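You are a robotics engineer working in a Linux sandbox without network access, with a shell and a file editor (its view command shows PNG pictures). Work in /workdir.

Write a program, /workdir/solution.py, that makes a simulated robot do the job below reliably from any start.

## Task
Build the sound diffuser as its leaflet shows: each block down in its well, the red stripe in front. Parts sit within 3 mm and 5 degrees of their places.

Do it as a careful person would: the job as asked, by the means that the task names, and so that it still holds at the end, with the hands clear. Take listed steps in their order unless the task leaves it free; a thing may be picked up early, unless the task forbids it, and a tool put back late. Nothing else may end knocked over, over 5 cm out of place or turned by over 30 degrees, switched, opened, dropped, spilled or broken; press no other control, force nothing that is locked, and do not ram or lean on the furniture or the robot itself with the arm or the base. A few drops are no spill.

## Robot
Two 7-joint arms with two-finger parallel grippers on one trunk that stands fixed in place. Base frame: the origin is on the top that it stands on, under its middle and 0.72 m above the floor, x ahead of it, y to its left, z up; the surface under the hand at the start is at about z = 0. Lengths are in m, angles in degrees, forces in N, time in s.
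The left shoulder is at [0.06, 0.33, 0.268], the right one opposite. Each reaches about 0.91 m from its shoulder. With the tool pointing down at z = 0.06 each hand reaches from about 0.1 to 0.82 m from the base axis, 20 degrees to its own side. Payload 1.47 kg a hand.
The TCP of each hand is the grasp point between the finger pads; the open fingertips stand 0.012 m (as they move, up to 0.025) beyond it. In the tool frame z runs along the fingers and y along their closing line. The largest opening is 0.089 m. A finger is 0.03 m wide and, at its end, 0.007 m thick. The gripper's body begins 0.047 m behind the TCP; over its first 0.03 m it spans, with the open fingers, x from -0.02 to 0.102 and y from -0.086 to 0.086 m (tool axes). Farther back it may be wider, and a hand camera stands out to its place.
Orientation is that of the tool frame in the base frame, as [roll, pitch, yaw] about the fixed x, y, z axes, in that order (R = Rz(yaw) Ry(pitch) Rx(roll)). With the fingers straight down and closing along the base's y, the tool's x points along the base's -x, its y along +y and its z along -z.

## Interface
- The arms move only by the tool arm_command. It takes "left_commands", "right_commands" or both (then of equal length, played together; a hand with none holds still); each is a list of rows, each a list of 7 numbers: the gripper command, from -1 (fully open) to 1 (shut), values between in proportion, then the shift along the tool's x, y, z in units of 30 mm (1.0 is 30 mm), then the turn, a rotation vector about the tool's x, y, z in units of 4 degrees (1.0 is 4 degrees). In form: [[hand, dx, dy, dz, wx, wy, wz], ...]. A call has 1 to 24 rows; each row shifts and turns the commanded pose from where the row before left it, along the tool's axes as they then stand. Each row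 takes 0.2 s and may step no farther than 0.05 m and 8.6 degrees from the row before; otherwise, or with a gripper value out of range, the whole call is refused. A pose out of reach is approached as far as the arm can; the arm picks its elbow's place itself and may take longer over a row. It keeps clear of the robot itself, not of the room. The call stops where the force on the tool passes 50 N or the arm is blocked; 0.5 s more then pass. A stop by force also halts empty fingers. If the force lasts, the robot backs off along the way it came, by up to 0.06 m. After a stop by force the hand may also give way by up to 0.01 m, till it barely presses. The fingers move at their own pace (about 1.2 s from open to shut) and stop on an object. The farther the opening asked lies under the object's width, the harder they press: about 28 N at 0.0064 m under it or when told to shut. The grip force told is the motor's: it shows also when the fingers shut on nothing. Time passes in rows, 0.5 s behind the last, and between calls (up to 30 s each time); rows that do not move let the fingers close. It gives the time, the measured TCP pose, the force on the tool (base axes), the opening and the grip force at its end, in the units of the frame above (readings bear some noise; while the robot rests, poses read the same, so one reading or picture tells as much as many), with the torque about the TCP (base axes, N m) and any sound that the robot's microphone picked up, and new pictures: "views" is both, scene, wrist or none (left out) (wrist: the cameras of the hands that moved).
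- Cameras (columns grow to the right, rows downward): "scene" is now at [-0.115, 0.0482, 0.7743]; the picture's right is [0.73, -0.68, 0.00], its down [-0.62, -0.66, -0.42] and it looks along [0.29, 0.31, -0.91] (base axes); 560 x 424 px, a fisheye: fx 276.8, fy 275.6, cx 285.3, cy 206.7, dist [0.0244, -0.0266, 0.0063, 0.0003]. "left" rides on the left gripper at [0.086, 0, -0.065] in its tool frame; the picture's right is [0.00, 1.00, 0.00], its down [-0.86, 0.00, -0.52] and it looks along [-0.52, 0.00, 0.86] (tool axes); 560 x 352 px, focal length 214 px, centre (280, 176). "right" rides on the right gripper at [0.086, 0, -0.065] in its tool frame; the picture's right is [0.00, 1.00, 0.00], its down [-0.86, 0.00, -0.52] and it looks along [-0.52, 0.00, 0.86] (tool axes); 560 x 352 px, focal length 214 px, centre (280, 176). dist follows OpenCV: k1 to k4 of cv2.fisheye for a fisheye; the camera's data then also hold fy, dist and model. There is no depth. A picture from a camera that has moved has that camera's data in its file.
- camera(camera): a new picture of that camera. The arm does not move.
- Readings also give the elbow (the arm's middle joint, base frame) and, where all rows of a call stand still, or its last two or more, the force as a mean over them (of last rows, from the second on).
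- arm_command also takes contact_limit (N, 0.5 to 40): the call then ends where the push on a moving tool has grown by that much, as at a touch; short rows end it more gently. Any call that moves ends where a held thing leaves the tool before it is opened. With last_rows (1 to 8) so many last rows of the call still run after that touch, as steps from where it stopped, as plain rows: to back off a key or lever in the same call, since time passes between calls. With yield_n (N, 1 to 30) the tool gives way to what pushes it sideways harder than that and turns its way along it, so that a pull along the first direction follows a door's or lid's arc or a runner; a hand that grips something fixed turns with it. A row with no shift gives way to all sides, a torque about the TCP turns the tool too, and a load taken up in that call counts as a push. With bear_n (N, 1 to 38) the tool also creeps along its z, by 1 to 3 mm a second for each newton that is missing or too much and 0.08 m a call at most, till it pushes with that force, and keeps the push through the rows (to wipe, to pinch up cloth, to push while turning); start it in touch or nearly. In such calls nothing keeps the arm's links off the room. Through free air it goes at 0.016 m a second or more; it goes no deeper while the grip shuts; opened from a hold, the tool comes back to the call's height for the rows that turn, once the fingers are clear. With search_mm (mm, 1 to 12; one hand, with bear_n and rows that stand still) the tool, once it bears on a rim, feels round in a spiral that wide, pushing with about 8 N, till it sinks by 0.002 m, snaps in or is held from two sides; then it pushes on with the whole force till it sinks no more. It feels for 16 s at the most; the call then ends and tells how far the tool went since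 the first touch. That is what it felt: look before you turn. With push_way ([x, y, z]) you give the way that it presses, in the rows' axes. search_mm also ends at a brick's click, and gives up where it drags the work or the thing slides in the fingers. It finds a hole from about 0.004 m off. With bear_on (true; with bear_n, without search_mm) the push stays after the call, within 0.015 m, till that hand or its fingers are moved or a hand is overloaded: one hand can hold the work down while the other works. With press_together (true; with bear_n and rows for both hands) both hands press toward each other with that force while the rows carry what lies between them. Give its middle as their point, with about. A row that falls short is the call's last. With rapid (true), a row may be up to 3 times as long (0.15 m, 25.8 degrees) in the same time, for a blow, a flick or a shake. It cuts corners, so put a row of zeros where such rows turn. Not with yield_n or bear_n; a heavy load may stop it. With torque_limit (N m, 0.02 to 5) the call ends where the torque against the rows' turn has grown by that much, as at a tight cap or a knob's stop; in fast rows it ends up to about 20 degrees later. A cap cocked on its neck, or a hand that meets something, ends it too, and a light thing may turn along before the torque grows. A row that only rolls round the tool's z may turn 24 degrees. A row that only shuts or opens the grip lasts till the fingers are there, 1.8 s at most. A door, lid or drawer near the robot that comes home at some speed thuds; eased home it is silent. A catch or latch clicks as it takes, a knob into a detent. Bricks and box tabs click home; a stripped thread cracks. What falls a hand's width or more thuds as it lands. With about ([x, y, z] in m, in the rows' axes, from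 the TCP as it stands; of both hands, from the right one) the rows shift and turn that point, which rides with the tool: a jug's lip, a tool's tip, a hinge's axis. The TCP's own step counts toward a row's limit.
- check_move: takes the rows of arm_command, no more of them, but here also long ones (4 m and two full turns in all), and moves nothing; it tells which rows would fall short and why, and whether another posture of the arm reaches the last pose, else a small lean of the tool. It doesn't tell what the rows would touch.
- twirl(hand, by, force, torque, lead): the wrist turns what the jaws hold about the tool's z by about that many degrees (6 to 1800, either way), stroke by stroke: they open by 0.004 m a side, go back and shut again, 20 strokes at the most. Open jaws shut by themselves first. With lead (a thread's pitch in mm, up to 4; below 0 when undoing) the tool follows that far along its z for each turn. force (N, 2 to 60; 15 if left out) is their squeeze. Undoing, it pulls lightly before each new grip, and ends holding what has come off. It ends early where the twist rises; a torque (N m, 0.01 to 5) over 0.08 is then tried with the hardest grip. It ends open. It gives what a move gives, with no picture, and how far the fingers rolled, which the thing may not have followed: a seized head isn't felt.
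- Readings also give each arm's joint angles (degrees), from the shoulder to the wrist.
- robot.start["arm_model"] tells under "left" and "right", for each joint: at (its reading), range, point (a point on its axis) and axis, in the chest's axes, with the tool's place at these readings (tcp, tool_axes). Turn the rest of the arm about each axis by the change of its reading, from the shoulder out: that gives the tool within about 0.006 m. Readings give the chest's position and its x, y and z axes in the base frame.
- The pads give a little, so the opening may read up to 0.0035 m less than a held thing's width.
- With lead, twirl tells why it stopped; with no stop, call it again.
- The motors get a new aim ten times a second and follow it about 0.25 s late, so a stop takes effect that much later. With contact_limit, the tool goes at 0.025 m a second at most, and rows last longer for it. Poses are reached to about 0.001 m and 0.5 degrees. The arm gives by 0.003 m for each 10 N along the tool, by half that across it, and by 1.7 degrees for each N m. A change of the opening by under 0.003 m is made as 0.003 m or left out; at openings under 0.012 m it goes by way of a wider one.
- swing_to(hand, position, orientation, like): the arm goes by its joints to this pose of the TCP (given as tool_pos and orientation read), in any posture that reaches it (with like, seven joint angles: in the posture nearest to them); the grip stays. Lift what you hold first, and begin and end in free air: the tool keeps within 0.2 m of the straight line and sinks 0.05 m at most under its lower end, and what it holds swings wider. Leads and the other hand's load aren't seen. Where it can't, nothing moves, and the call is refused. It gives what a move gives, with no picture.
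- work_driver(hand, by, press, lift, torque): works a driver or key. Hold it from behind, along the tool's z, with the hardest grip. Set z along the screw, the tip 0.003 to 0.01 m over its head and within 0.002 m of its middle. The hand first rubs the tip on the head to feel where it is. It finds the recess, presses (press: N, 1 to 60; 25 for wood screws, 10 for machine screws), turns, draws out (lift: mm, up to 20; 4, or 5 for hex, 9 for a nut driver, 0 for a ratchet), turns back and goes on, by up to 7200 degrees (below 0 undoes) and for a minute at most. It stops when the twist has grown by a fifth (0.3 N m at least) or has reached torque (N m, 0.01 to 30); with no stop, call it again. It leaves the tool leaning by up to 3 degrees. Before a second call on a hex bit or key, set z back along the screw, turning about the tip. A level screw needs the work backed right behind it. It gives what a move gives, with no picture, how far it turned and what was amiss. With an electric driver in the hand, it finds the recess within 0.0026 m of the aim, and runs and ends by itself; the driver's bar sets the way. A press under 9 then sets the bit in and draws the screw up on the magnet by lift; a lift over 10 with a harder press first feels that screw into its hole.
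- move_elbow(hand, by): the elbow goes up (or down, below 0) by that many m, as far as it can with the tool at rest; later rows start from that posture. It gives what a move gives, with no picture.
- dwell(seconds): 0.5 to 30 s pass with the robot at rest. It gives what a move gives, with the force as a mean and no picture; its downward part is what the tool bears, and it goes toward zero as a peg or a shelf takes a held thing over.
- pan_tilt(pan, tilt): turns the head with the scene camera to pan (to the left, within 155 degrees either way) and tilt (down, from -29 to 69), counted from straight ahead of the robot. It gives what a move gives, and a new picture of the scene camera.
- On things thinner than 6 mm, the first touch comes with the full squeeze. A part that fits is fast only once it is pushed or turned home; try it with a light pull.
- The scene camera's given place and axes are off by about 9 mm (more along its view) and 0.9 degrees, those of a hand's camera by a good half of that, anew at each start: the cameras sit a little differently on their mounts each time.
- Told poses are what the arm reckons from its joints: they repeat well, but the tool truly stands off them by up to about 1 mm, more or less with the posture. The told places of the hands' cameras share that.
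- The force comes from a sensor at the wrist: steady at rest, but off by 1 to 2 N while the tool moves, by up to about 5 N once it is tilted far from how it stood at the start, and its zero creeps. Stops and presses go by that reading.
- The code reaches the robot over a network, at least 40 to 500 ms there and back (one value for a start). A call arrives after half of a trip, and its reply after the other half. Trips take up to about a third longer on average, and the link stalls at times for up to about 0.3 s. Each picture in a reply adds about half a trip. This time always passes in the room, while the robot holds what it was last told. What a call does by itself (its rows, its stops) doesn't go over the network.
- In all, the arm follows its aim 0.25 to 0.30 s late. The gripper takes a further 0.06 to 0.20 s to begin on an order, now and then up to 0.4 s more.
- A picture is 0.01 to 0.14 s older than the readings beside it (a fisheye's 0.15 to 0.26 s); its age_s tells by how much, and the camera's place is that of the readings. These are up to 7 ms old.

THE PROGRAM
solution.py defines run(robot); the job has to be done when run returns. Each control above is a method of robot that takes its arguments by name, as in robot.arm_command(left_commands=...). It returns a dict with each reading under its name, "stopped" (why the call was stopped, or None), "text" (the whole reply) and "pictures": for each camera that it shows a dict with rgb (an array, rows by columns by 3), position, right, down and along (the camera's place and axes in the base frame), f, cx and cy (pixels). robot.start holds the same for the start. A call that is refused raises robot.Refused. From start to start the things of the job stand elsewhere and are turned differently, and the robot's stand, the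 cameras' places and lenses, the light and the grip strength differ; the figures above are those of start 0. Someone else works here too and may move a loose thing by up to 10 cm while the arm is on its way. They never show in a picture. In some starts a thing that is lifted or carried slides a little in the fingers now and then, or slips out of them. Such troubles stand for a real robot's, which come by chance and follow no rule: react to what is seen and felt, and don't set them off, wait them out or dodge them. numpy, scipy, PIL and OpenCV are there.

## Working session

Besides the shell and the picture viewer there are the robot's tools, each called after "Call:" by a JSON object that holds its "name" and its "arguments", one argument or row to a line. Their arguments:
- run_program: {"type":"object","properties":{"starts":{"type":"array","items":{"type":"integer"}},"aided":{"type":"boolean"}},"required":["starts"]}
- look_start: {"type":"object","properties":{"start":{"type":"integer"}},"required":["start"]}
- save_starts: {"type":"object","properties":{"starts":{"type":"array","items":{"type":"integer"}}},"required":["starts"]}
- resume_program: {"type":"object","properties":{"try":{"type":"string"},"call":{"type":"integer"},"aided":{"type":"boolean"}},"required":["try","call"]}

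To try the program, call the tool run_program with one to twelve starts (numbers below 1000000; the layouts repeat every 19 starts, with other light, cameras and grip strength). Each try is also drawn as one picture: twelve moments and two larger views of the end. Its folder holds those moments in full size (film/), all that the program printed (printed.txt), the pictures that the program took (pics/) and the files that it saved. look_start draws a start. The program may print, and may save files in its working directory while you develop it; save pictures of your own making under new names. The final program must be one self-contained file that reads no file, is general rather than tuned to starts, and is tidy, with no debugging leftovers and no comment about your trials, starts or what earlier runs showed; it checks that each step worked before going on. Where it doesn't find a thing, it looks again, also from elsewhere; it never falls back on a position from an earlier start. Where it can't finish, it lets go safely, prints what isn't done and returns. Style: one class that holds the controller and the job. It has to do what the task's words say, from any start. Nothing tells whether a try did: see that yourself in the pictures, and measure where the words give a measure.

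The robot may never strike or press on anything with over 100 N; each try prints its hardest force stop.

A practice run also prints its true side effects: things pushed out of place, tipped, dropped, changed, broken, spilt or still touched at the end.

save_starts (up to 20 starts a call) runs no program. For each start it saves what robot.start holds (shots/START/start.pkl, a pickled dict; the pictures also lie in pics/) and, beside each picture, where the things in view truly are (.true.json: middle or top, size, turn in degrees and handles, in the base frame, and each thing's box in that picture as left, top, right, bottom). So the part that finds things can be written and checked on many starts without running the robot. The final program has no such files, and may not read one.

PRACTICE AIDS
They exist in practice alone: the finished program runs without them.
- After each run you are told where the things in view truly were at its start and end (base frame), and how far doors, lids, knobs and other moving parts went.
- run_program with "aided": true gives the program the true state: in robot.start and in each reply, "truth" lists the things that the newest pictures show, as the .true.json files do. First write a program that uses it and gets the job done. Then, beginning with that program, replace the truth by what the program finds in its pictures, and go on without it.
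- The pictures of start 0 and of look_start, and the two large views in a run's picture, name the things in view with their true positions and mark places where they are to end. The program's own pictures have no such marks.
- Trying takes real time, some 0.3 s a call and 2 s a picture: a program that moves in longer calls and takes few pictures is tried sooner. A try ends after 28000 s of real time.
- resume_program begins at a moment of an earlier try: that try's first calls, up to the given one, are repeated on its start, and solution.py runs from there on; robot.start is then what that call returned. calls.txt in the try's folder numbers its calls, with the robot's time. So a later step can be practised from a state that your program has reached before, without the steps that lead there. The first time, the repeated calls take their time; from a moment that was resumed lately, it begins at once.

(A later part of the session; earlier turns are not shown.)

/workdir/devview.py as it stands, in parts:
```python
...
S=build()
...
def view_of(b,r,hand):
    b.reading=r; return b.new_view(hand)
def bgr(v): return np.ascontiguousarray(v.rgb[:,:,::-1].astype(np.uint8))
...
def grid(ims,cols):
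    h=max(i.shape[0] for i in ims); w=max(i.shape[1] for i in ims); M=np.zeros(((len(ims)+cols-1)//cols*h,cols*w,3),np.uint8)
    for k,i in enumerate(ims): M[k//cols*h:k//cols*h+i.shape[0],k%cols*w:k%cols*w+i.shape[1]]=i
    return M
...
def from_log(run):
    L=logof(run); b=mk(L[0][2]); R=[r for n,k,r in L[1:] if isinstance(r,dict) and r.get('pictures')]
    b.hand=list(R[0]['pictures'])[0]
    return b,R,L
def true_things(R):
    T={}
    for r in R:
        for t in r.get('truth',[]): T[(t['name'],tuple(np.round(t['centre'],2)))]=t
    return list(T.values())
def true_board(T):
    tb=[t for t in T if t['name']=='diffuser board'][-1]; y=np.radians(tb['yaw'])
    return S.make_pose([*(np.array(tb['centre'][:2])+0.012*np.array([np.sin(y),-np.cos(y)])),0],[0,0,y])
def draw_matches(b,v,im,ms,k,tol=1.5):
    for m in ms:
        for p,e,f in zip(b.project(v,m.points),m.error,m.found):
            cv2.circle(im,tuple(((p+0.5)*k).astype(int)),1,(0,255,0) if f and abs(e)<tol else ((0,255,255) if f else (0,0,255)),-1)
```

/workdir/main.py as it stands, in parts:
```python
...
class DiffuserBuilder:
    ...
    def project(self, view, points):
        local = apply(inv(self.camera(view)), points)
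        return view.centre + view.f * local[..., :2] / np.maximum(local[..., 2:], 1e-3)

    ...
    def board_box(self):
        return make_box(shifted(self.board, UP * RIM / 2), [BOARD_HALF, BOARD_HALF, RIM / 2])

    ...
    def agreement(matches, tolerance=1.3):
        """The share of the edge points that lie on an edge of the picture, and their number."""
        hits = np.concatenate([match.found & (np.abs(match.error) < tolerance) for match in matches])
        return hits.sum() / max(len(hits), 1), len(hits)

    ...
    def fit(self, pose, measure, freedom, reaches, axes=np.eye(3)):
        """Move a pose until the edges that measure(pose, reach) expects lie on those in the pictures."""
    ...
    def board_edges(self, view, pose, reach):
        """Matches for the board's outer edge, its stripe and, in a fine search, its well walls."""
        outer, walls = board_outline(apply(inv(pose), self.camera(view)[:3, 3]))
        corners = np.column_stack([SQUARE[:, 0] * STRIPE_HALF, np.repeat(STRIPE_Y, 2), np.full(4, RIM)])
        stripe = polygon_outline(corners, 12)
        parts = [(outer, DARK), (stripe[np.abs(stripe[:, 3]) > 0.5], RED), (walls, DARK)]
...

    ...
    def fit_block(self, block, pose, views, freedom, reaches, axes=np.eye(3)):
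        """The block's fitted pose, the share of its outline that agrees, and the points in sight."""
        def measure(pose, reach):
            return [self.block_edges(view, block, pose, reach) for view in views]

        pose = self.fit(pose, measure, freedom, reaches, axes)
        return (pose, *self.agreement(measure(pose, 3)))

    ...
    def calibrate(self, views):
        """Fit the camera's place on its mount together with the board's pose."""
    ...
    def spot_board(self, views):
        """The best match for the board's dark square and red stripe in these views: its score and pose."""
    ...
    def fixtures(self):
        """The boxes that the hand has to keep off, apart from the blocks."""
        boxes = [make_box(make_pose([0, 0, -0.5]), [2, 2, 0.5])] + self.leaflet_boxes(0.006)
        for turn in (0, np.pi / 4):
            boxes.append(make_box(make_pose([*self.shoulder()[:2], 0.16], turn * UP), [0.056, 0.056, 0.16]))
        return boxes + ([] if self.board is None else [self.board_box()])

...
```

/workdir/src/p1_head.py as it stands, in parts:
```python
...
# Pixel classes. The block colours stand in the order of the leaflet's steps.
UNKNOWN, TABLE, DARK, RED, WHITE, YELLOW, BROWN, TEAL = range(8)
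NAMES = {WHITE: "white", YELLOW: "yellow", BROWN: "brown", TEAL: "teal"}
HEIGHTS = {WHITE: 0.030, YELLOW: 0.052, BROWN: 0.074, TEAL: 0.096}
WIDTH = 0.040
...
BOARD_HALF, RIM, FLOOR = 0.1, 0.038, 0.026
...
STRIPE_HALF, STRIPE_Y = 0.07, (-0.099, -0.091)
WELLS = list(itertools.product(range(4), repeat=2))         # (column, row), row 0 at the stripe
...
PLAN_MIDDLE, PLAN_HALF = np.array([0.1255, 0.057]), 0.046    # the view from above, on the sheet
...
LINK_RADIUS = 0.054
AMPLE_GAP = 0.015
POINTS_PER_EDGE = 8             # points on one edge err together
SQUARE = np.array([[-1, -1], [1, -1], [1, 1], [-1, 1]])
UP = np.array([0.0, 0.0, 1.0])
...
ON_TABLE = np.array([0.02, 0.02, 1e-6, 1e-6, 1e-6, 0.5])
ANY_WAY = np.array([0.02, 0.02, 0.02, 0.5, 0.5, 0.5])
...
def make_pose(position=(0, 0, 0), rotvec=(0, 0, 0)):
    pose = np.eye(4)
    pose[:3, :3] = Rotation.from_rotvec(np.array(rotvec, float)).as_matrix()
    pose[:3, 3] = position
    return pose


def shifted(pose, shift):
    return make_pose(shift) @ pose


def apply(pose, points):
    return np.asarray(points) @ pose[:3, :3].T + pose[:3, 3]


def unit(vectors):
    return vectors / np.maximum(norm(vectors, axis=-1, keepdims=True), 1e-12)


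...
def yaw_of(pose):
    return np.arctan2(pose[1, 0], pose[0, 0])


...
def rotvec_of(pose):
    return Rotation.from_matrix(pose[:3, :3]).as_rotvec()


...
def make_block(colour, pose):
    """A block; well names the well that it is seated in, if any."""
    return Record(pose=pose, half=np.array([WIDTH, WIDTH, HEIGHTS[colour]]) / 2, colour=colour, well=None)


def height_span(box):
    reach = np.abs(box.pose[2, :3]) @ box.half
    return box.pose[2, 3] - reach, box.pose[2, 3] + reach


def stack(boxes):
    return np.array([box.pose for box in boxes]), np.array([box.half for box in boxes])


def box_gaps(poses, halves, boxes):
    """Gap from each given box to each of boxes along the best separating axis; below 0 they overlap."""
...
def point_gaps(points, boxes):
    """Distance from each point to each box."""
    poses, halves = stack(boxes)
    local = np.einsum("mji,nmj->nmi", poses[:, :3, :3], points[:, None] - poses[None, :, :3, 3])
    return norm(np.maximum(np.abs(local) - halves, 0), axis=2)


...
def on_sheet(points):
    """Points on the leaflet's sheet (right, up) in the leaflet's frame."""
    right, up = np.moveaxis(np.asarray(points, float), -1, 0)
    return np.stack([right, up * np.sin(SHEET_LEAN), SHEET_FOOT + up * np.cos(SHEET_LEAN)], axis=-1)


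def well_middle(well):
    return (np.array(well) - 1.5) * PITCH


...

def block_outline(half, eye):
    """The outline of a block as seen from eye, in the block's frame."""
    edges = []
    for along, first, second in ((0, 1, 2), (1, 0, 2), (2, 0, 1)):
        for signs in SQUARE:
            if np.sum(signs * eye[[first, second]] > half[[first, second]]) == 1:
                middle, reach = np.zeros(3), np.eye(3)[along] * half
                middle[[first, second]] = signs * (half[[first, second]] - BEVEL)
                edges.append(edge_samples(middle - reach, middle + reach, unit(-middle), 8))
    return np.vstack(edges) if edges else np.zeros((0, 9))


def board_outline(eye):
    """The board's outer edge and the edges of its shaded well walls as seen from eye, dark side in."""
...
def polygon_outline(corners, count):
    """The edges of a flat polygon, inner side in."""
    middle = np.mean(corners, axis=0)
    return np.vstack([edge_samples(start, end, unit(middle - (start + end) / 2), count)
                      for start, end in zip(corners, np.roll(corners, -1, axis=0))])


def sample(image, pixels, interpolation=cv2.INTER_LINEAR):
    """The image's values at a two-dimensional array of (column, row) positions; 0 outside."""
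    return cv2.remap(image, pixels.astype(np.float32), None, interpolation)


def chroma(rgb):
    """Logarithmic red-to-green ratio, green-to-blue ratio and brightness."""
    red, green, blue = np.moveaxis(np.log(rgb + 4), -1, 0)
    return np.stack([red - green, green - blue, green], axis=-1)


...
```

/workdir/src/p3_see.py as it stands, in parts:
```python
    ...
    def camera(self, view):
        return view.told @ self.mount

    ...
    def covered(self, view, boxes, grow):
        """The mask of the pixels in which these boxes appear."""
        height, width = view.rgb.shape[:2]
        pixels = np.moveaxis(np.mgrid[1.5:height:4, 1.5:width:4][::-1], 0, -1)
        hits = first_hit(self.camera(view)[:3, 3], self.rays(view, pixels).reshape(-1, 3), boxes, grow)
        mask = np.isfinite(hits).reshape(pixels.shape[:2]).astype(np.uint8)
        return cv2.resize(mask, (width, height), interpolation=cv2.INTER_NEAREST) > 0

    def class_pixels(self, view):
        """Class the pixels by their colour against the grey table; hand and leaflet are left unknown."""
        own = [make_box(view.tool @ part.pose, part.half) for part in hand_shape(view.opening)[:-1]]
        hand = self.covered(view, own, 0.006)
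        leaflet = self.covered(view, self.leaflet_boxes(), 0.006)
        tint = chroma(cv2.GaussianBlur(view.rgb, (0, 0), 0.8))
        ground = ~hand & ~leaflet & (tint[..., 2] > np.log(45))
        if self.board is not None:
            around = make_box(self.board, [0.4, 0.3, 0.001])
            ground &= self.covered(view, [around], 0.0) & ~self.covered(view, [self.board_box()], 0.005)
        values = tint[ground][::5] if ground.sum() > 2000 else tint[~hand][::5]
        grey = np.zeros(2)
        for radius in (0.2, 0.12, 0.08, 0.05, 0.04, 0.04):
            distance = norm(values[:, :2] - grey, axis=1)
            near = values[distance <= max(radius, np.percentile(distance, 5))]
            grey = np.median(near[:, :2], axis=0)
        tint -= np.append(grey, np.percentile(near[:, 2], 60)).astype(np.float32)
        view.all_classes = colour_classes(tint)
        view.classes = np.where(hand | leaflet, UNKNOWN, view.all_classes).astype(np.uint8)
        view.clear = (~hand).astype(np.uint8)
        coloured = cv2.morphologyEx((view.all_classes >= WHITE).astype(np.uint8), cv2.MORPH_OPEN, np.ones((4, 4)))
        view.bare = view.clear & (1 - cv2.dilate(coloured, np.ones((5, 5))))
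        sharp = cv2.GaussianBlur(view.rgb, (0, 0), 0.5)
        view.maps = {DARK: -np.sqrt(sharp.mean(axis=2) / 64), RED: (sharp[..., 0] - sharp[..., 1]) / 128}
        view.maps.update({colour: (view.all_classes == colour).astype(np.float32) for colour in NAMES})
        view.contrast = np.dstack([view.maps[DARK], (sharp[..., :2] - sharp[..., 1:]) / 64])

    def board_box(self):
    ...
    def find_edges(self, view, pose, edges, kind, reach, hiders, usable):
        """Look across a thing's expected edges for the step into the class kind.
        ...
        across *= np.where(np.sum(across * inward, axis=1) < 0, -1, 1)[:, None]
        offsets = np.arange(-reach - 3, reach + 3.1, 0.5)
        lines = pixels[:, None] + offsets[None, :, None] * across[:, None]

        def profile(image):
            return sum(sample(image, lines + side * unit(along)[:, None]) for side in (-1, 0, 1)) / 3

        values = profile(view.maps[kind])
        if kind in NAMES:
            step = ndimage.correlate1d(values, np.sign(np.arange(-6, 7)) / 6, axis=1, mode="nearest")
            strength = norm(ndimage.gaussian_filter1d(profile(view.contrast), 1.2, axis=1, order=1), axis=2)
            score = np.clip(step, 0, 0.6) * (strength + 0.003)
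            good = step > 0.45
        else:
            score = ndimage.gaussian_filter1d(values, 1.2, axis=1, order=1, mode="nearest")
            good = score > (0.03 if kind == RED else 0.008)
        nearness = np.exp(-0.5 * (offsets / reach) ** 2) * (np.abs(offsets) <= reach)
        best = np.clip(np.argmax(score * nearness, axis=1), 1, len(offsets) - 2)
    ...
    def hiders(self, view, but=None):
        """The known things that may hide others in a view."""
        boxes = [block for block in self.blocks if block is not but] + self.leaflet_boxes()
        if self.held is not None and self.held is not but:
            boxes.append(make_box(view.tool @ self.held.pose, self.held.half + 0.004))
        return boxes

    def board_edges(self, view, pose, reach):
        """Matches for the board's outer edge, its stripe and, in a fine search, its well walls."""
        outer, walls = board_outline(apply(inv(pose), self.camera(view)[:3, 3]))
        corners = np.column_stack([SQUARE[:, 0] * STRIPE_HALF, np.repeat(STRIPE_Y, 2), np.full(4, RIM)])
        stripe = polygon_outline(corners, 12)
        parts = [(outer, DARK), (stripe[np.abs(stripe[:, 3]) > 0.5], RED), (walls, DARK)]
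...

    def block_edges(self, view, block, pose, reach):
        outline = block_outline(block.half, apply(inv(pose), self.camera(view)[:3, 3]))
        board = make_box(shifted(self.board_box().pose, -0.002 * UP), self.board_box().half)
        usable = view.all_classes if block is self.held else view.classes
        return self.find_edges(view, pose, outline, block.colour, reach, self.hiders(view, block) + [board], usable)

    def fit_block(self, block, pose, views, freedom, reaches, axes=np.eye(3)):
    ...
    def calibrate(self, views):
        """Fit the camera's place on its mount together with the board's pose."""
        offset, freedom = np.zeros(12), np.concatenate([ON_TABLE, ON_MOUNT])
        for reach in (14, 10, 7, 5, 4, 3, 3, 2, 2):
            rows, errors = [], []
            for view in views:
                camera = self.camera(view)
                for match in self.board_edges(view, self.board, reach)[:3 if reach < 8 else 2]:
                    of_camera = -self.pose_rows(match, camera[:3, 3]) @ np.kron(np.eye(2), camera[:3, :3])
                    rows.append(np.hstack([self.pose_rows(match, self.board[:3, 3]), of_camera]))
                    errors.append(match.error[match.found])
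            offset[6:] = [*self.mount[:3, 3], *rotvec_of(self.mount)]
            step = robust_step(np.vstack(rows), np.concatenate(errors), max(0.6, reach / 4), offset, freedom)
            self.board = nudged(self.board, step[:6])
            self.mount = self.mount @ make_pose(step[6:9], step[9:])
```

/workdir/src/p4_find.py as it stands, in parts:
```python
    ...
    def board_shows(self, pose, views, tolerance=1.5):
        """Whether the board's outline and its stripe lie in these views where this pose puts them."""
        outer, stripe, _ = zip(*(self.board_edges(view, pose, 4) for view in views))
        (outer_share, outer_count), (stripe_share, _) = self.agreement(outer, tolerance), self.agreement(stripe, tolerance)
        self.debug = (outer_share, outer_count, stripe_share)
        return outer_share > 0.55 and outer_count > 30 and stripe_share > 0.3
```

```bash
cd /workdir; cat > t4.py <<'EOF'
from devview import *
import time
RUNS=['011_start0','011_start6','012_start14','012_start5','012_start9','012_start12','012_start16']
def prep(run,quiet=False):
    b,R,L=from_log(run); T=true_things(R); tb=true_board(T)
    b.board=b.spot_board([view_of(b,r,b.hand) for r in R[:6]])[1]; V=[view_of(b,r,b.hand) for r in R]
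    for W in (V[:6],V):
        b.calibrate(W)
        if not quiet: print(run,'board',((b.board-tb)[:2,3]*1000).round(1),'mount',(b.mount[:3,3]*1000).round(1),np.degrees(S.rotvec_of(b.mount)).round(2),[round(float(b.agreement(x)[0]),2) for x in zip(*[b.board_edges(v,b.board,3) for v in W])])
    return b,R,V,T
if __name__=='__main__':
    ims=[]
    for run in RUNS:
        b,R,V,T=prep(run)
        if run in ('012_start9','012_start12','011_start6'): ims+=[cv2.resize(bgr(V[i]),None,fx=0.7,fy=0.7,interpolation=cv2.INTER_AREA) for i in (0,2,3,5)]
    cv2.imwrite('tmp/a.png',grid(ims,4))
EOF
python3 t4.py
```

```text
011_start0 board [0.5 0. ] mount [ 2.9  1.3 -7.5] [-0.91 -0.05 -0.67] [0.91, 1.0, 1.0]
011_start0 board [ 0.4 -0.1] mount [ 4.   1.8 -7.7] [-0.83 -0.2  -0.73] [0.91, 1.0, 0.99]
011_start6 board [ 0.  -0.2] mount [ 7.4  3.4 -5.3] [ 0.11 -0.39  0.13] [0.7, 1.0, 0.97]
011_start6 board [-0.1 -0.2] mount [ 5.7  2.  -5. ] [-0.07 -0.16  0.18] [0.76, 1.0, 0.97]
012_start14 board [1.6 0.7] mount [  3.6  13.4 -13.5] [2.1  0.44 0.05] [0.66, 0.67, 0.77]
012_start14 board [1.2 0.4] mount [ -0.6   9.4 -15.8] [1.65 0.99 0.22] [0.59, 0.47, 0.53]
012_start5 board [1.5 0.2] mount [-0.1 -2.5  9.8] [-0.19  0.16  0.57] [0.87, 1.0, 0.99]
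012_start5 board [1.5 0.1] mount [-0.3 -2.2  9.7] [-0.16  0.19  0.59] [0.88, 1.0, 0.99]
012_start9 board [0.3 0.4] mount [  1.2 -10.7   0.8] [-0.03 -0.12 -0.21] [0.83, 1.0, 0.99]
012_start9 board [0.4 0.3] mount [  2.2 -11.6   0.8] [-0.16 -0.26 -0.3 ] [0.82, 1.0, 0.99]
012_start12 board [-0.  -0.6] mount [ 0.9 -1.2 -7. ] [-0.52  0.09 -0.46] [0.83, 1.0, 0.98]
012_start12 board [-0.2 -0.6] mount [ 0.3 -1.9 -6.6] [-0.62  0.17 -0.48] [0.85, 1.0, 0.98]
012_start16 board [1.  0.2] mount [ 6.9 -2.9  5.3] [-0.36  0.04  0.28] [0.92, 1.0, 1.0]
012_start16 board [0.9 0.2] mount [ 6.5 -3.1  5.2] [-0.38  0.1   0.31] [0.93, 1.0, 0.99]
```

View /workdir/tmp/a.png

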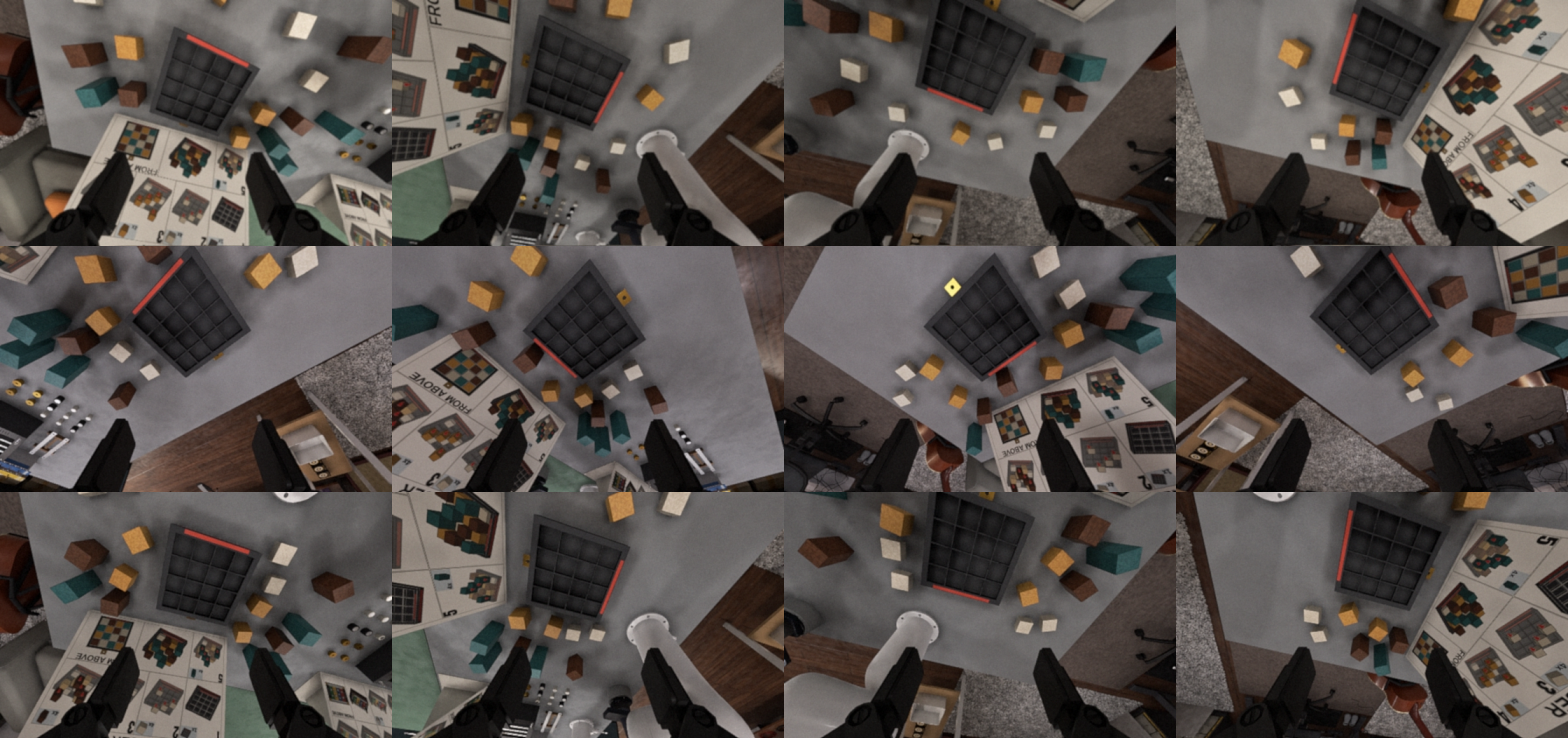

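```bash
cd /workdir; python3 - <<'EOF'
p='/workdir/src/p3_see.py'; s=open(p).read()
s=s.replace('''        view.maps.update({colour: (view.all_classes == colour).astype(np.float32) for colour in NAMES})
''','''        view.maps.update({colour: (view.all_classes == colour).astype(np.float32) for colour in NAMES})
        view.maps[BOARD] = np.isin(view.all_classes, (DARK, RED)).astype(np.float32)
''')
s=s.replace("        if kind in NAMES:\n            step =","        if kind not in (DARK, RED):\n            step =")
a=s.index("    def board_edges"); e=s.index("    def block_edges")
s=s[:a]+'''    def board_edges(self, view, pose, reach):
        """Matches for the board's stripe, outer edge and well walls; in a wide search, stripe and silhouette."""
        eye = apply(inv(pose), self.camera(view)[:3, 3])
        corners = np.column_stack([SQUARE[:, 0] * STRIPE_HALF, np.repeat(STRIPE_Y, 2), np.full(4, RIM)])
        stripe = polygon_outline(corners, 12)
        parts = [(stripe[np.abs(stripe[:, 3]) > 0.5], RED)]
        if reach > 5:
            middle, half = UP * 0.023, np.array([BOARD_HALF, BOARD_HALF, RIM - 0.023])
            parts.append((block_outline(half, eye - middle, 24) + np.pad(middle, (0, 6)), BOARD))
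        else:
            parts += [(edges, DARK) for edges in board_outline(eye)]
        return [self.find_edges(view, pose, edges, kind, reach, self.hiders(view), view.bare) for edges, kind in parts]

'''+s[e:]
s=s.replace("for reach in (14, 10, 7, 5, 4, 3, 3, 2, 2):","for reach in (16, 12, 8, 6, 5, 4, 3, 3, 2, 2):").replace("self.board_edges(view, self.board, reach)[:3 if reach < 8 else 2]:","self.board_edges(view, self.board, reach):")
open(p,'w').write(s)
p='/workdir/src/p1_head.py'; s=open(p).read()
s=s.replace("UNKNOWN, TABLE, DARK, RED, WHITE, YELLOW, BROWN, TEAL = range(8)\n","UNKNOWN, TABLE, DARK, RED, WHITE, YELLOW, BROWN, TEAL = range(8)\nBOARD = \"dark or red\"\n")
s=s.replace("def block_outline(half, eye):","def block_outline(half, eye, count=8):").replace("unit(-middle), 8))","unit(-middle), count))")
open(p,'w').write(s)
p='/workdir/src/p4_find.py'; s=open(p).read()
s=s.replace("outer, stripe, _ = zip(","stripe, outer, _ = zip(")
open(p,'w').write(s)
EOF
python3 t4.py
```

```text
011_start0 board [0.5 0. ] mount [ 2.9  1.3 -7.5] [-0.91 -0.05 -0.67] [1.0, 0.91, 1.0]
011_start0 board [ 0.4 -0.1] mount [ 4.   1.8 -7.7] [-0.83 -0.2  -0.73] [1.0, 0.91, 0.99]
011_start6 board [ 0.  -0.2] mount [ 7.4  3.4 -5.3] [ 0.11 -0.39  0.13] [1.0, 0.7, 0.97]
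011_start6 board [-0.1 -0.2] mount [ 5.7  2.  -5. ] [-0.07 -0.16  0.18] [1.0, 0.76, 0.97]
012_start14 board [0.1 0.3] mount [ 3.9 -0.8  8.6] [-0.09  0.28 -0.19] [1.0, 0.84, 0.99]
012_start14 board [-0.   0.1] mount [ 3.4 -1.   8.2] [-0.12  0.34 -0.15] [1.0, 0.84, 0.99]
012_start5 board [1.5 0.2] mount [-0.1 -2.5  9.8] [-0.2   0.16  0.57] [1.0, 0.87, 0.99]
012_start5 board [1.5 0.1] mount [-0.3 -2.2  9.7] [-0.16  0.19  0.59] [1.0, 0.87, 0.99]
012_start9 board [0.3 0.4] mount [  1.2 -10.7   0.8] [-0.03 -0.12 -0.21] [1.0, 0.83, 0.99]
012_start9 board [0.4 0.3] mount [  2.2 -11.6   0.8] [-0.16 -0.26 -0.3 ] [1.0, 0.82, 0.99]
012_start12 board [-0.  -0.6] mount [ 0.9 -1.2 -7. ] [-0.52  0.09 -0.46] [1.0, 0.83, 0.98]
012_start12 board [-0.2 -0.6] mount [ 0.3 -1.9 -6.6] [-0.62  0.17 -0.48] [1.0, 0.85, 0.98]
012_start16 board [1.  0.2] mount [ 6.9 -2.9  5.3] [-0.36  0.04  0.28] [1.0, 0.92, 1.0]
012_start16 board [0.9 0.2] mount [ 6.5 -3.1  5.2] [-0.38  0.1   0.31] [1.0, 0.93, 0.99]
```

```bash
cd /workdir; cat >> src/p4_find.py <<'EOF'

    def leaflet_guesses(self, view):
        """Leaflet poses that would put the plan's frame on a dark quadrilateral of this view."""
        light = cv2.GaussianBlur(view.rgb.max(axis=2), (0, 0), 0.7)
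        share = light / (cv2.dilate(light, np.ones((15, 15))) + 1)
        eye, frame = self.camera(view)[:3, 3], on_sheet(PLAN_MIDDLE + PLAN_HALF * SQUARE)
        model = (frame - frame.mean(axis=0))[:, :2] @ [1, 1j]
        for limit in (0.5, 0.65):
            for contour in cv2.findContours((share < limit).astype(np.uint8), cv2.RETR_LIST, cv2.CHAIN_APPROX_SIMPLE)[0]:
                hull = cv2.convexHull(contour, clockwise=True)
                corners = cv2.approxPolyDP(hull, 0.04 * cv2.arcLength(hull, True), True)[:, 0]
                if len(corners) != 4 or cv2.contourArea(hull) < 400:
                    continue
                for first in range(4):
                    rays = self.rays(view, np.roll(corners, first, axis=0))
                    points = eye + rays * ((frame[:, 2] - eye[2]) / np.minimum(rays[:, 2], -1e-3))[:, None]
                    seen = (points - points.mean(axis=0))[:, :2] @ [1, 1j]
                    yaw = np.angle(seen @ model.conj())
                    if np.abs(seen - model * np.exp(1j * yaw)).max() < 0.012:
                        yield make_pose(points.mean(axis=0), yaw * UP) @ make_pose(-frame.mean(axis=0))

    def plan_edges(self, view, leaflet, reach):
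        outline = polygon_outline(on_sheet(PLAN_MIDDLE + PLAN_HALF * SQUARE), 12)
        return self.find_edges(view, leaflet, outline, DARK, reach, [], view.clear)

    def read_plan(self, view, leaflet):
        """The colour for each well as this view shows it on the leaflet; None if it is not plain."""
        def tints(patches):
            points = apply(leaflet, on_sheet(PLAN_MIDDLE + np.array(patches) * PLAN_HALF / BOARD_HALF))
            return chroma(sample(view.rgb, self.project(view, points)).mean(axis=1))

        share, count = self.agreement([self.plan_edges(view, leaflet, 3)])
        if share < 0.75 or count < 48:
            return None
        turns = [make_pose(rotvec=quarter * np.pi / 2 * UP)[:2, :2] for quarter in range(4)]
        stripe = np.column_stack([np.linspace(-0.8, 0.8, 15) * STRIPE_HALF, np.full(15, np.mean(STRIPE_Y))])
        redness = tints([stripe @ turn.T for turn in turns]) @ [1, -0.5, 0]
        front = turns[np.argmax(redness)]
        warm, sunny, light = tints([(well_middle(well) + 0.007 * SQUARE) @ front.T for well in WELLS]).T
        plan, margins = {}, [np.diff(np.sort(redness))[-1]]
        for colour, measure in ((TEAL, -warm), (BROWN, -light), (YELLOW, sunny)):
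            ranked = sorted((index for index in range(16) if WELLS[index] not in plan), key=lambda index: -measure[index])
            plan.update({WELLS[index]: colour for index in ranked[:4]})
            margins.append(measure[ranked[3]] - measure[ranked[4]])
        self.debug = (share, np.argmax(redness), np.round(margins, 2))
        return {well: plan.get(well, WHITE) for well in WELLS} if min(margins) > 0.1 else None

    def spot_leaflet(self, views):
        """Find the leaflet by its plan and read that; returns whether both were done."""
        for view in views:
            for guess in self.leaflet_guesses(view):
                pose = self.fit(guess, lambda pose, reach: [self.plan_edges(view, pose, reach)], ON_TABLE, (5, 4, 3, 2))
                plan = self.read_plan(view, pose)
                if plan:
                    self.leaflet, self.plan = pose, plan
                    return True
        return False
EOF
cat > t5.py <<'EOF'
from t4 import *
ims=[]
for run in RUNS:
    b,R,V,T=prep(run,True); t=time.time()
    for i,v in enumerate(V):
        for g in b.leaflet_guesses(v):
            p=b.fit(g,lambda p,r:[b.plan_edges(v,p,r)],S.ON_TABLE,(5,4,3,2)); b.debug=None; plan=b.read_plan(v,p)
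            if b.debug is None: continue
            print(run,i,p[:2,3].round(3),round(np.degrees(S.yaw_of(p)),1),b.debug[0].round(2),*b.debug[1:],plan and ' '.join(''.join('WYBT'[plan[c,r]-4] for c in range(4)) for r in (3,2,1,0)))
            u=np.stack(np.meshgrid(np.linspace(-.065,.065,130),np.linspace(.065,-.065,130)),-1)
            ims.append(S.sample(bgr(v),b.project(v,S.apply(p,S.on_sheet(S.PLAN_MIDDLE+u)))))
    print(time.time()-t)
cv2.imwrite('tmp/a.png',grid(ims[::2],10))
EOF
python3 t5.py | awk '!(($1 $2) in s){s[$1 $2]; print}'
```

```text
011_start0 1 [0.327 0.384] 90.2 1.0 0 [0.27 0.58 0.56 0.51] YTWB BWTY WBYT TYBW
011_start0 2 [0.326 0.384] 90.0 1.0 0 [0.41 0.59 0.77 0.52] YTWB BWTY WBYT TYBW
011_start0 3 [0.326 0.385] 90.2 1.0 0 [0.26 0.59 0.79 0.49] YTWB BWTY WBYT TYBW
0.25821661949157715
0.21152424812316895
012_start14 2 [0.331 0.382] 90.1 1.0 0 [0.27 0.62 0.82 0.52] YTWB BWTY WBYT TYBW
012_start14 3 [0.332 0.381] 90.2 1.0 0 [0.41 0.64 0.83 0.54] YTWB BWTY WBYT TYBW
012_start14 4 [0.331 0.379] 89.7 1.0 0 [0.22 0.63 0.59 0.52] YTWB BWTY WBYT TYBW
0.267514705657959
012_start5 2 [0.337 0.312] 85.1 1.0 0 [0.24 0.57 0.75 0.49] YTWB BWTY WBYT TYBW
012_start5 3 [0.34  0.314] 86.1 1.0 0 [0.18 0.54 0.78 0.47] YTWB BWTY WBYT TYBW
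0.20406675338745117
012_start9 1 [0.352 0.367] 84.3 1.0 0 [0.29 0.61 0.69 0.53] YTWB BWTY WBYT TYBW
0.21010875701904297
0.19042706489562988
012_start16 0 [ 0.517 -0.407] -91.7 1.0 0 [0.37 0.67 0.83 0.56] YTWB BWTY WBYT TYBW
012_start16 5 [ 0.517 -0.408] -91.6 1.0 0 [0.25 0.64 0.84 0.53] YTWB BWTY WBYT TYBW
0.27422022819519043
```

```bash
cd /workdir; python3 - <<'EOF'
p='/workdir/src/p3_see.py'; s=open(p).read()
old=s[s.index("        view.classes = np.where(hand | leaflet"):s.index("        view.clear = ")]
s=s.replace(old,'''        black = cv2.dilate((view.all_classes == DARK).astype(np.uint8), np.ones((9, 9))) > 0
        hand &= black | self.covered(view, own[-3:], 0.006)
'''+old)
open(p,'w').write(s)
EOF
cat > t6.py <<'EOF'
from t4 import *
ims=[]
for run,idx in [('011_start6',(0,5,6)),('012_start12',(0,5,7))]:
    b,R,V,T=prep(run,True); V=[view_of(b,r,b.hand) for r in R]
    for i in idx:
        v=V[i]; im=bgr(v); im[v.clear==0]=im[v.clear==0]//2+np.array([80,0,80],np.uint8)
        for g in b.leaflet_guesses(v):
            p=b.fit(g,lambda p,r:[b.plan_edges(v,p,r)],S.ON_TABLE,(5,4,3,2)); m=b.plan_edges(v,p,3); draw_matches(b,v,im,[m],1); print(run,i,b.agreement([m]),b.read_plan(v,p) is not None)
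        ims.append(im)
cv2.imwrite('tmp/a.png',grid(ims,3))
EOF
python3 t6.py
```

```text
011_start6 5 (np.float64(0.5625), 48) False
```

View /workdir/tmp/a.png

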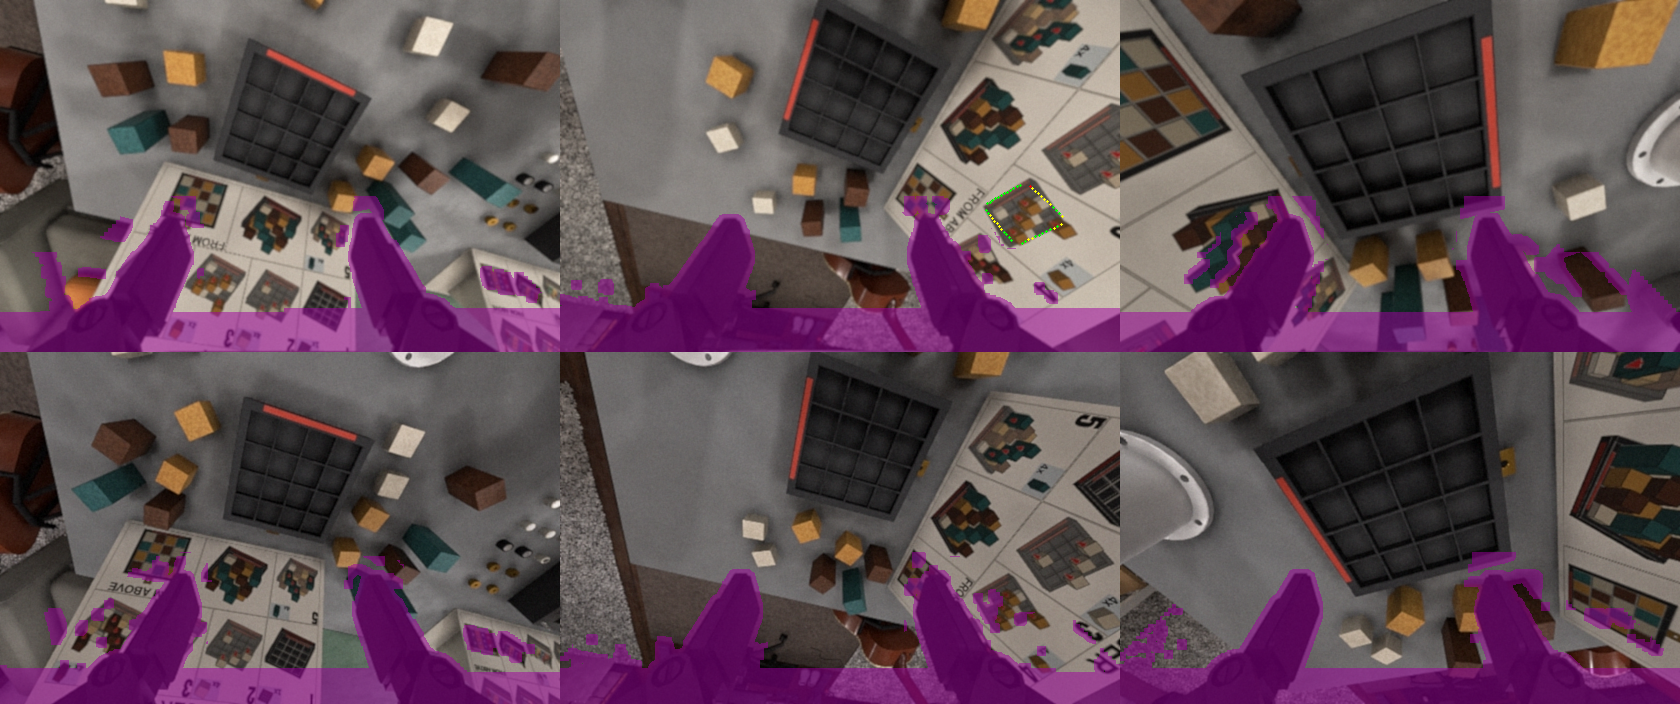

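```bash
cd /workdir; cat >> src/p4_find.py <<'EOF'

    def block_guesses(self, grid, classes, colour):
        """Poses, best first, at which a standing or lying block would fill what the views show in its colour."""
        votes = np.sum(classes == colour, axis=0)
        against = np.sum((classes != UNKNOWN) & (classes < WHITE), axis=0)
        filled = (np.maximum(votes - against, 0) / np.maximum(votes + against, 2.5)).astype(np.float32)
        cell = grid[0, 1, 0, 0] - grid[0, 0, 0, 0]
        offsets = np.moveaxis(np.mgrid[-15:16, -15:16, 0:1][..., 0], 0, -1) * cell
        on_board = point_gaps(grid[3].reshape(-1, 3), [self.board_box()]).reshape(grid.shape[1:3]) < 0.02
        guesses = []
        for tip, yaws in ((0, range(0, 90, 30)), (np.pi / 2, range(0, 180, 20))):
            for yaw in np.radians(yaws):
                block = make_block(colour, make_pose(rotvec=yaw * UP) @ make_pose(rotvec=[0, tip, 0]))
                gaps = point_gaps(offsets.reshape(-1, 3), [block]).reshape(offsets.shape[:2])
                inside, ring = gaps < 1e-6, (gaps > 0.006) & (gaps < 0.016)
                height = 2 * height_span(block)[1]
                levels = int(height / LEVEL + 0.3)
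                for base in range(len(grid) - levels - 1):
                    column = filled[base:base + levels].mean(axis=0) - 0.5 * filled[base + levels + 1]
                    score = cv2.filter2D(column, -1, inside / inside.sum() - ring / ring.sum())
                    score = score * on_board - 0.15 if base else score
                    for peak in zip(*np.nonzero((score > 0.2) & (score == cv2.dilate(score, np.ones((5, 5)))))):
                        middle = [*grid[0][peak][:2], base * LEVEL + height / 2]
                        guesses.append((score[peak], shifted(block.pose, middle)))
        return [pose for _, pose in sorted(guesses, key=lambda guess: -guess[0])]

    def confirm_block(self, colour, guess, views):
        """A block fitted from a guess, flat on the table if that explains the views; None if nothing does."""
        block, fits = make_block(colour, guess), []
        if abs(height_span(block)[0]) < 0.001:
            fits.append(self.fit_block(block, guess, views, ON_TABLE, (6, 4, 3, 2)))
        if not fits or fits[0][1] < 0.75:
            pose, share, count = self.fit_block(block, guess, views, ANY_WAY, (8, 6, 4, 4, 3, 2))
            fits.append((pose, share - 0.1, count))
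        block.pose, block.share, count = max(fits, key=lambda fit: fit[1])
        overlap = box_gaps(*stack([block]), self.blocks + self.fixtures()[:1]).min() < -0.006
        return block if block.share > 0.5 and count > 30 and not overlap else None

    def spot_blocks(self, views):
        """Add the blocks that these views show to those that are known, up to four of a colour."""
        across = np.arange(-0.5, 0.5, 0.005)
        levels, x, y = np.meshgrid(np.arange(LEVEL / 2, 0.19, LEVEL), across, across, indexing="ij")
        grid = np.stack([x, y, levels], axis=-1) + self.board[:3, 3]
        classes = np.array([sample(view.classes, self.project(view, grid.reshape(-1, len(across), 3)), cv2.INTER_NEAREST)
                            for view in views]).reshape(len(views), *x.shape)
        for colour in reversed(NAMES):
            failed = []
            for guess in self.block_guesses(grid, classes, colour) if self.count(colour) < 4 else []:
                taken = self.blocks and point_gaps(guess[None, :3, 3], self.blocks).min() < 0.008
                if taken or sum(norm(guess[:3, 3] - place) < 0.03 for place in failed) >= 4:
                    continue
                block = self.confirm_block(colour, guess, views)
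                self.blocks += [block] if block else []
                failed += [] if block else [guess[:3, 3]]
                self.debug2.append((colour, guess[:3,3].round(3), block and round(block.share,2)))
                if self.count(colour) == 4 or len(failed) > 24:
                    break

    def count(self, colour):
        return sum(block.colour == colour for block in self.blocks)
EOF
sed -i 's/^AMPLE_GAP = 0.015/AMPLE_GAP = 0.015\nLEVEL = 0.012                   # the layers of the grid in which blocks are sought/' src/p1_head.py
cat >> devview.py <<'EOF'
def block_errors(b,T):
    out=[]
    for k in b.blocks:
        C=[t for t in T if t['name'].startswith(S.NAMES[k.colour]+' diffuser')]
        t=min(C,key=lambda t:np.linalg.norm(k.pose[:3,3]-t['centre'])); d=(k.pose[:3,3]-t['centre'])*1000
        a=(np.degrees(S.yaw_of(k.pose))-t['yaw']+45)%90-45
        out.append((S.NAMES[k.colour][0],d,a,np.degrees(np.arccos(min(1,abs(k.pose[2,2])))),getattr(k,'share',0)))
    return out
EOF
cat > t7.py <<'EOF'
from t4 import *
for run in RUNS:
    b,R,V,T=prep(run,True); ok=b.spot_leaflet(V); V=[view_of(b,r,b.hand) for r in R]; b.debug2=[]
    t=time.time(); b.spot_blocks(V); t=time.time()-t
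    E=block_errors(b,T)
    print(run,ok,len(b.blocks),'fails',sum(d[2] is None for d in b.debug2),'t %.1f'%t)
    print('  ',' '.join('%s%.1f/%.0f/%.0f/%.2f'%(e[0],np.linalg.norm(e[1]),e[2],e[3],e[4]) for e in E))
EOF
python3 t7.py
```

```text
011_start0 True 14 fails 26 t 5.7
   t1.1/1/0/0.85 t83.4/5/0/0.99 t0.7/-1/0/0.60 t1.4/0/0/0.65 b1.6/1/0/0.97 b0.9/0/0/0.80 b2.1/2/0/0.65 b0.5/1/0/0.99 y1.6/0/0/1.00 y0.7/1/0/1.00 y0.9/0/0/0.98 y1.2/1/0/1.00 w5.4/-23/90/0.73 w5.7/-31/90/0.61
011_start6 False 15 fails 26 t 5.2
   t1.0/-2/0/0.70 t1.5/-1/0/0.53 t3.5/-1/1/0.64 t2.9/-0/0/0.69 b1.5/1/0/0.88 b0.8/-3/0/0.86 b1.5/4/0/0.75 b0.9/-1/0/0.86 y1.2/1/0/0.99 y0.1/-0/0/0.96 y2.0/0/0/0.88 y1.6/-0/0/1.00 w5.4/-7/90/0.57 w5.0/-33/90/0.54 w5.6/-42/90/0.54
012_start14 True 14 fails 25 t 5.1
   t0.2/-0/0/0.80 t0.8/-1/0/1.00 t0.4/-1/0/0.84 t0.5/-0/0/0.72 b1.1/-10/0/0.82 b0.3/3/0/0.76 b0.8/-1/0/0.79 b0.6/-1/0/1.00 y0.8/0/0/1.00 y0.8/1/0/0.97 y1.0/1/0/0.98 y0.8/1/0/0.98 w5.3/27/90/0.58 w0.5/-0/0/0.95
012_start5 True 15 fails 25 t 5.4
   t72.4/-18/0/0.79 t1.9/-2/0/0.83 t0.8/2/0/0.65 t0.9/-1/0/0.70 b1.3/6/0/0.86 b1.2/-3/0/0.69 b0.2/4/0/0.65 b0.9/2/0/0.89 y1.3/1/0/1.00 y1.2/1/0/0.98 y0.7/2/0/0.91 y1.7/-0/0/0.89 w1.6/1/0/0.62 w1.8/2/0/0.59 w1.5/-0/0/0.64
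012_start9 True 14 fails 26 t 5.2
   t0.8/-1/0/0.91 t0.2/0/0/0.97 t1.3/2/0/0.80 t0.9/-2/0/0.89 b1.2/4/0/0.98 b1.3/1/0/0.83 b0.2/1/0/0.82 b0.6/1/0/0.84 y0.3/-0/0/0.97 y0.4/1/0/1.00 y1.2/-0/0/1.00 y0.4/-0/0/0.98 w5.9/17/90/0.50 w6.3/28/90/0.76
012_start12 False 15 fails 25 t 5.5
   t1.0/-1/0/0.99 t0.2/-1/0/0.86 t1.1/-3/0/0.71 t6.3/43/0/0.51 b2.8/10/5/0.59 b0.6/2/0/0.89 b0.8/2/0/0.91 b0.3/-2/0/0.94 y0.4/-1/0/0.98 y0.5/0/0/0.99 y2.9/-14/8/0.58 y0.8/1/0/0.97 w5.6/19/90/0.59 w5.5/45/90/0.65 w5.8/7/90/0.66
012_start16 True 14 fails 26 t 5.5
   t0.7/2/0/0.78 t0.6/-1/0/0.83 t1.1/-0/0/0.71 t1.1/-2/0/0.99 b0.6/-0/0/1.00 b0.5/1/0/0.88 b1.1/-6/0/0.94 b0.8/2/0/0.97 y0.6/-1/0/0.98 y0.8/-1/0/0.99 y1.5/-0/0/0.99 y0.9/1/0/0.98 w6.5/16/90/0.60 w4.6/-22/80/0.50
```

```bash
cd /workdir; cat > t8.py <<'EOF'
from t4 import *
ims=[]
for run in ['011_start0','012_start16']:
    b,R,V,T=prep(run,True); ok=b.spot_leaflet(V); V=[view_of(b,r,b.hand) for r in R]; b.debug2=[]
    b.spot_blocks(V)
    print([d[1:] for d in b.debug2 if d[0]==S.WHITE][:14])
    b.blocks=[k for k in b.blocks if k.colour!=S.WHITE]
    for t in T:
        if t['name'].startswith('white diffuser'):
            k=S.make_block(S.WHITE,S.make_pose(t['centre'],[0,0,np.radians(t['yaw'])])); p,sh,n=b.fit_block(k,k.pose,V,S.ON_TABLE,(4,3,2)); print(t['centre'],((p-k.pose)[:2,3]*1000).round(1),round(sh,2),n)
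    for i in (0,1,4): ims.append(PAL[V[i].classes])
cv2.imwrite('tmp/a.png',grid(ims,3))
EOF
python3 t8.py | sed 's/array//g; s/np.float64//g'
```

```text
[(([0.611, 0.196, 0.02 ]), None), (([0.611, 0.196, 0.02 ]), None), (([0.656, 0.551, 0.02 ]), None), (([0.656, 0.551, 0.02 ]), None), (([0.656, 0.551, 0.02 ]), None), (([0.696, 0.286, 0.02 ]), None), (([0.656, 0.551, 0.02 ]), (0.73)), (([0.611, 0.196, 0.02 ]), None), (([0.611, 0.196, 0.02 ]), None), (([0.696, 0.286, 0.02 ]), None), (([0.696, 0.286, 0.02 ]), None), (([0.696, 0.286, 0.02 ]), None), (([0.711, 0.671, 0.02 ]), (0.61)), (([0.946, 0.651, 0.015]), None)]
[0.693, 0.285, 0.015] [1.2 0.1] 0.95 307
[0.655, 0.55, 0.015] [1.4 1. ] 0.93 245
[0.609, 0.195, 0.015] [ 1.7 -0.1] 0.91 266
[0.709, 0.673, 0.015] [0.7 0.4] 0.92 240
[(([ 0.193, -0.362,  0.02 ]), None), (([ 0.193, -0.362,  0.02 ]), None), (([ 0.193, -0.362,  0.02 ]), None), (([ 0.193, -0.362,  0.02 ]), None), (([ 0.203, -0.297,  0.02 ]), None), (([ 0.203, -0.297,  0.02 ]), None), (([ 0.198, -0.297,  0.02 ]), None), (([ 0.203, -0.297,  0.02 ]), None), (([ 0.168, -0.582,  0.02 ]), None), (([ 0.163, -0.587,  0.02 ]), None), (([ 0.163, -0.587,  0.02 ]), (0.6)), (([ 0.403, -0.782,  0.02 ]), (0.5)), (([ 0.503, -0.842,  0.02 ]), None), (([ 0.503, -0.847,  0.02 ]), None)]
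[0.194, -0.363, 0.015] [-0.  1.] 0.93 351
[0.203, -0.299, 0.015] [0.8 1. ] 0.92 304
[0.166, -0.584, 0.015] [0.3 0.3] 0.94 200
[0.395, -0.779, 0.015] [0.1 0.7] 0.68 120
```

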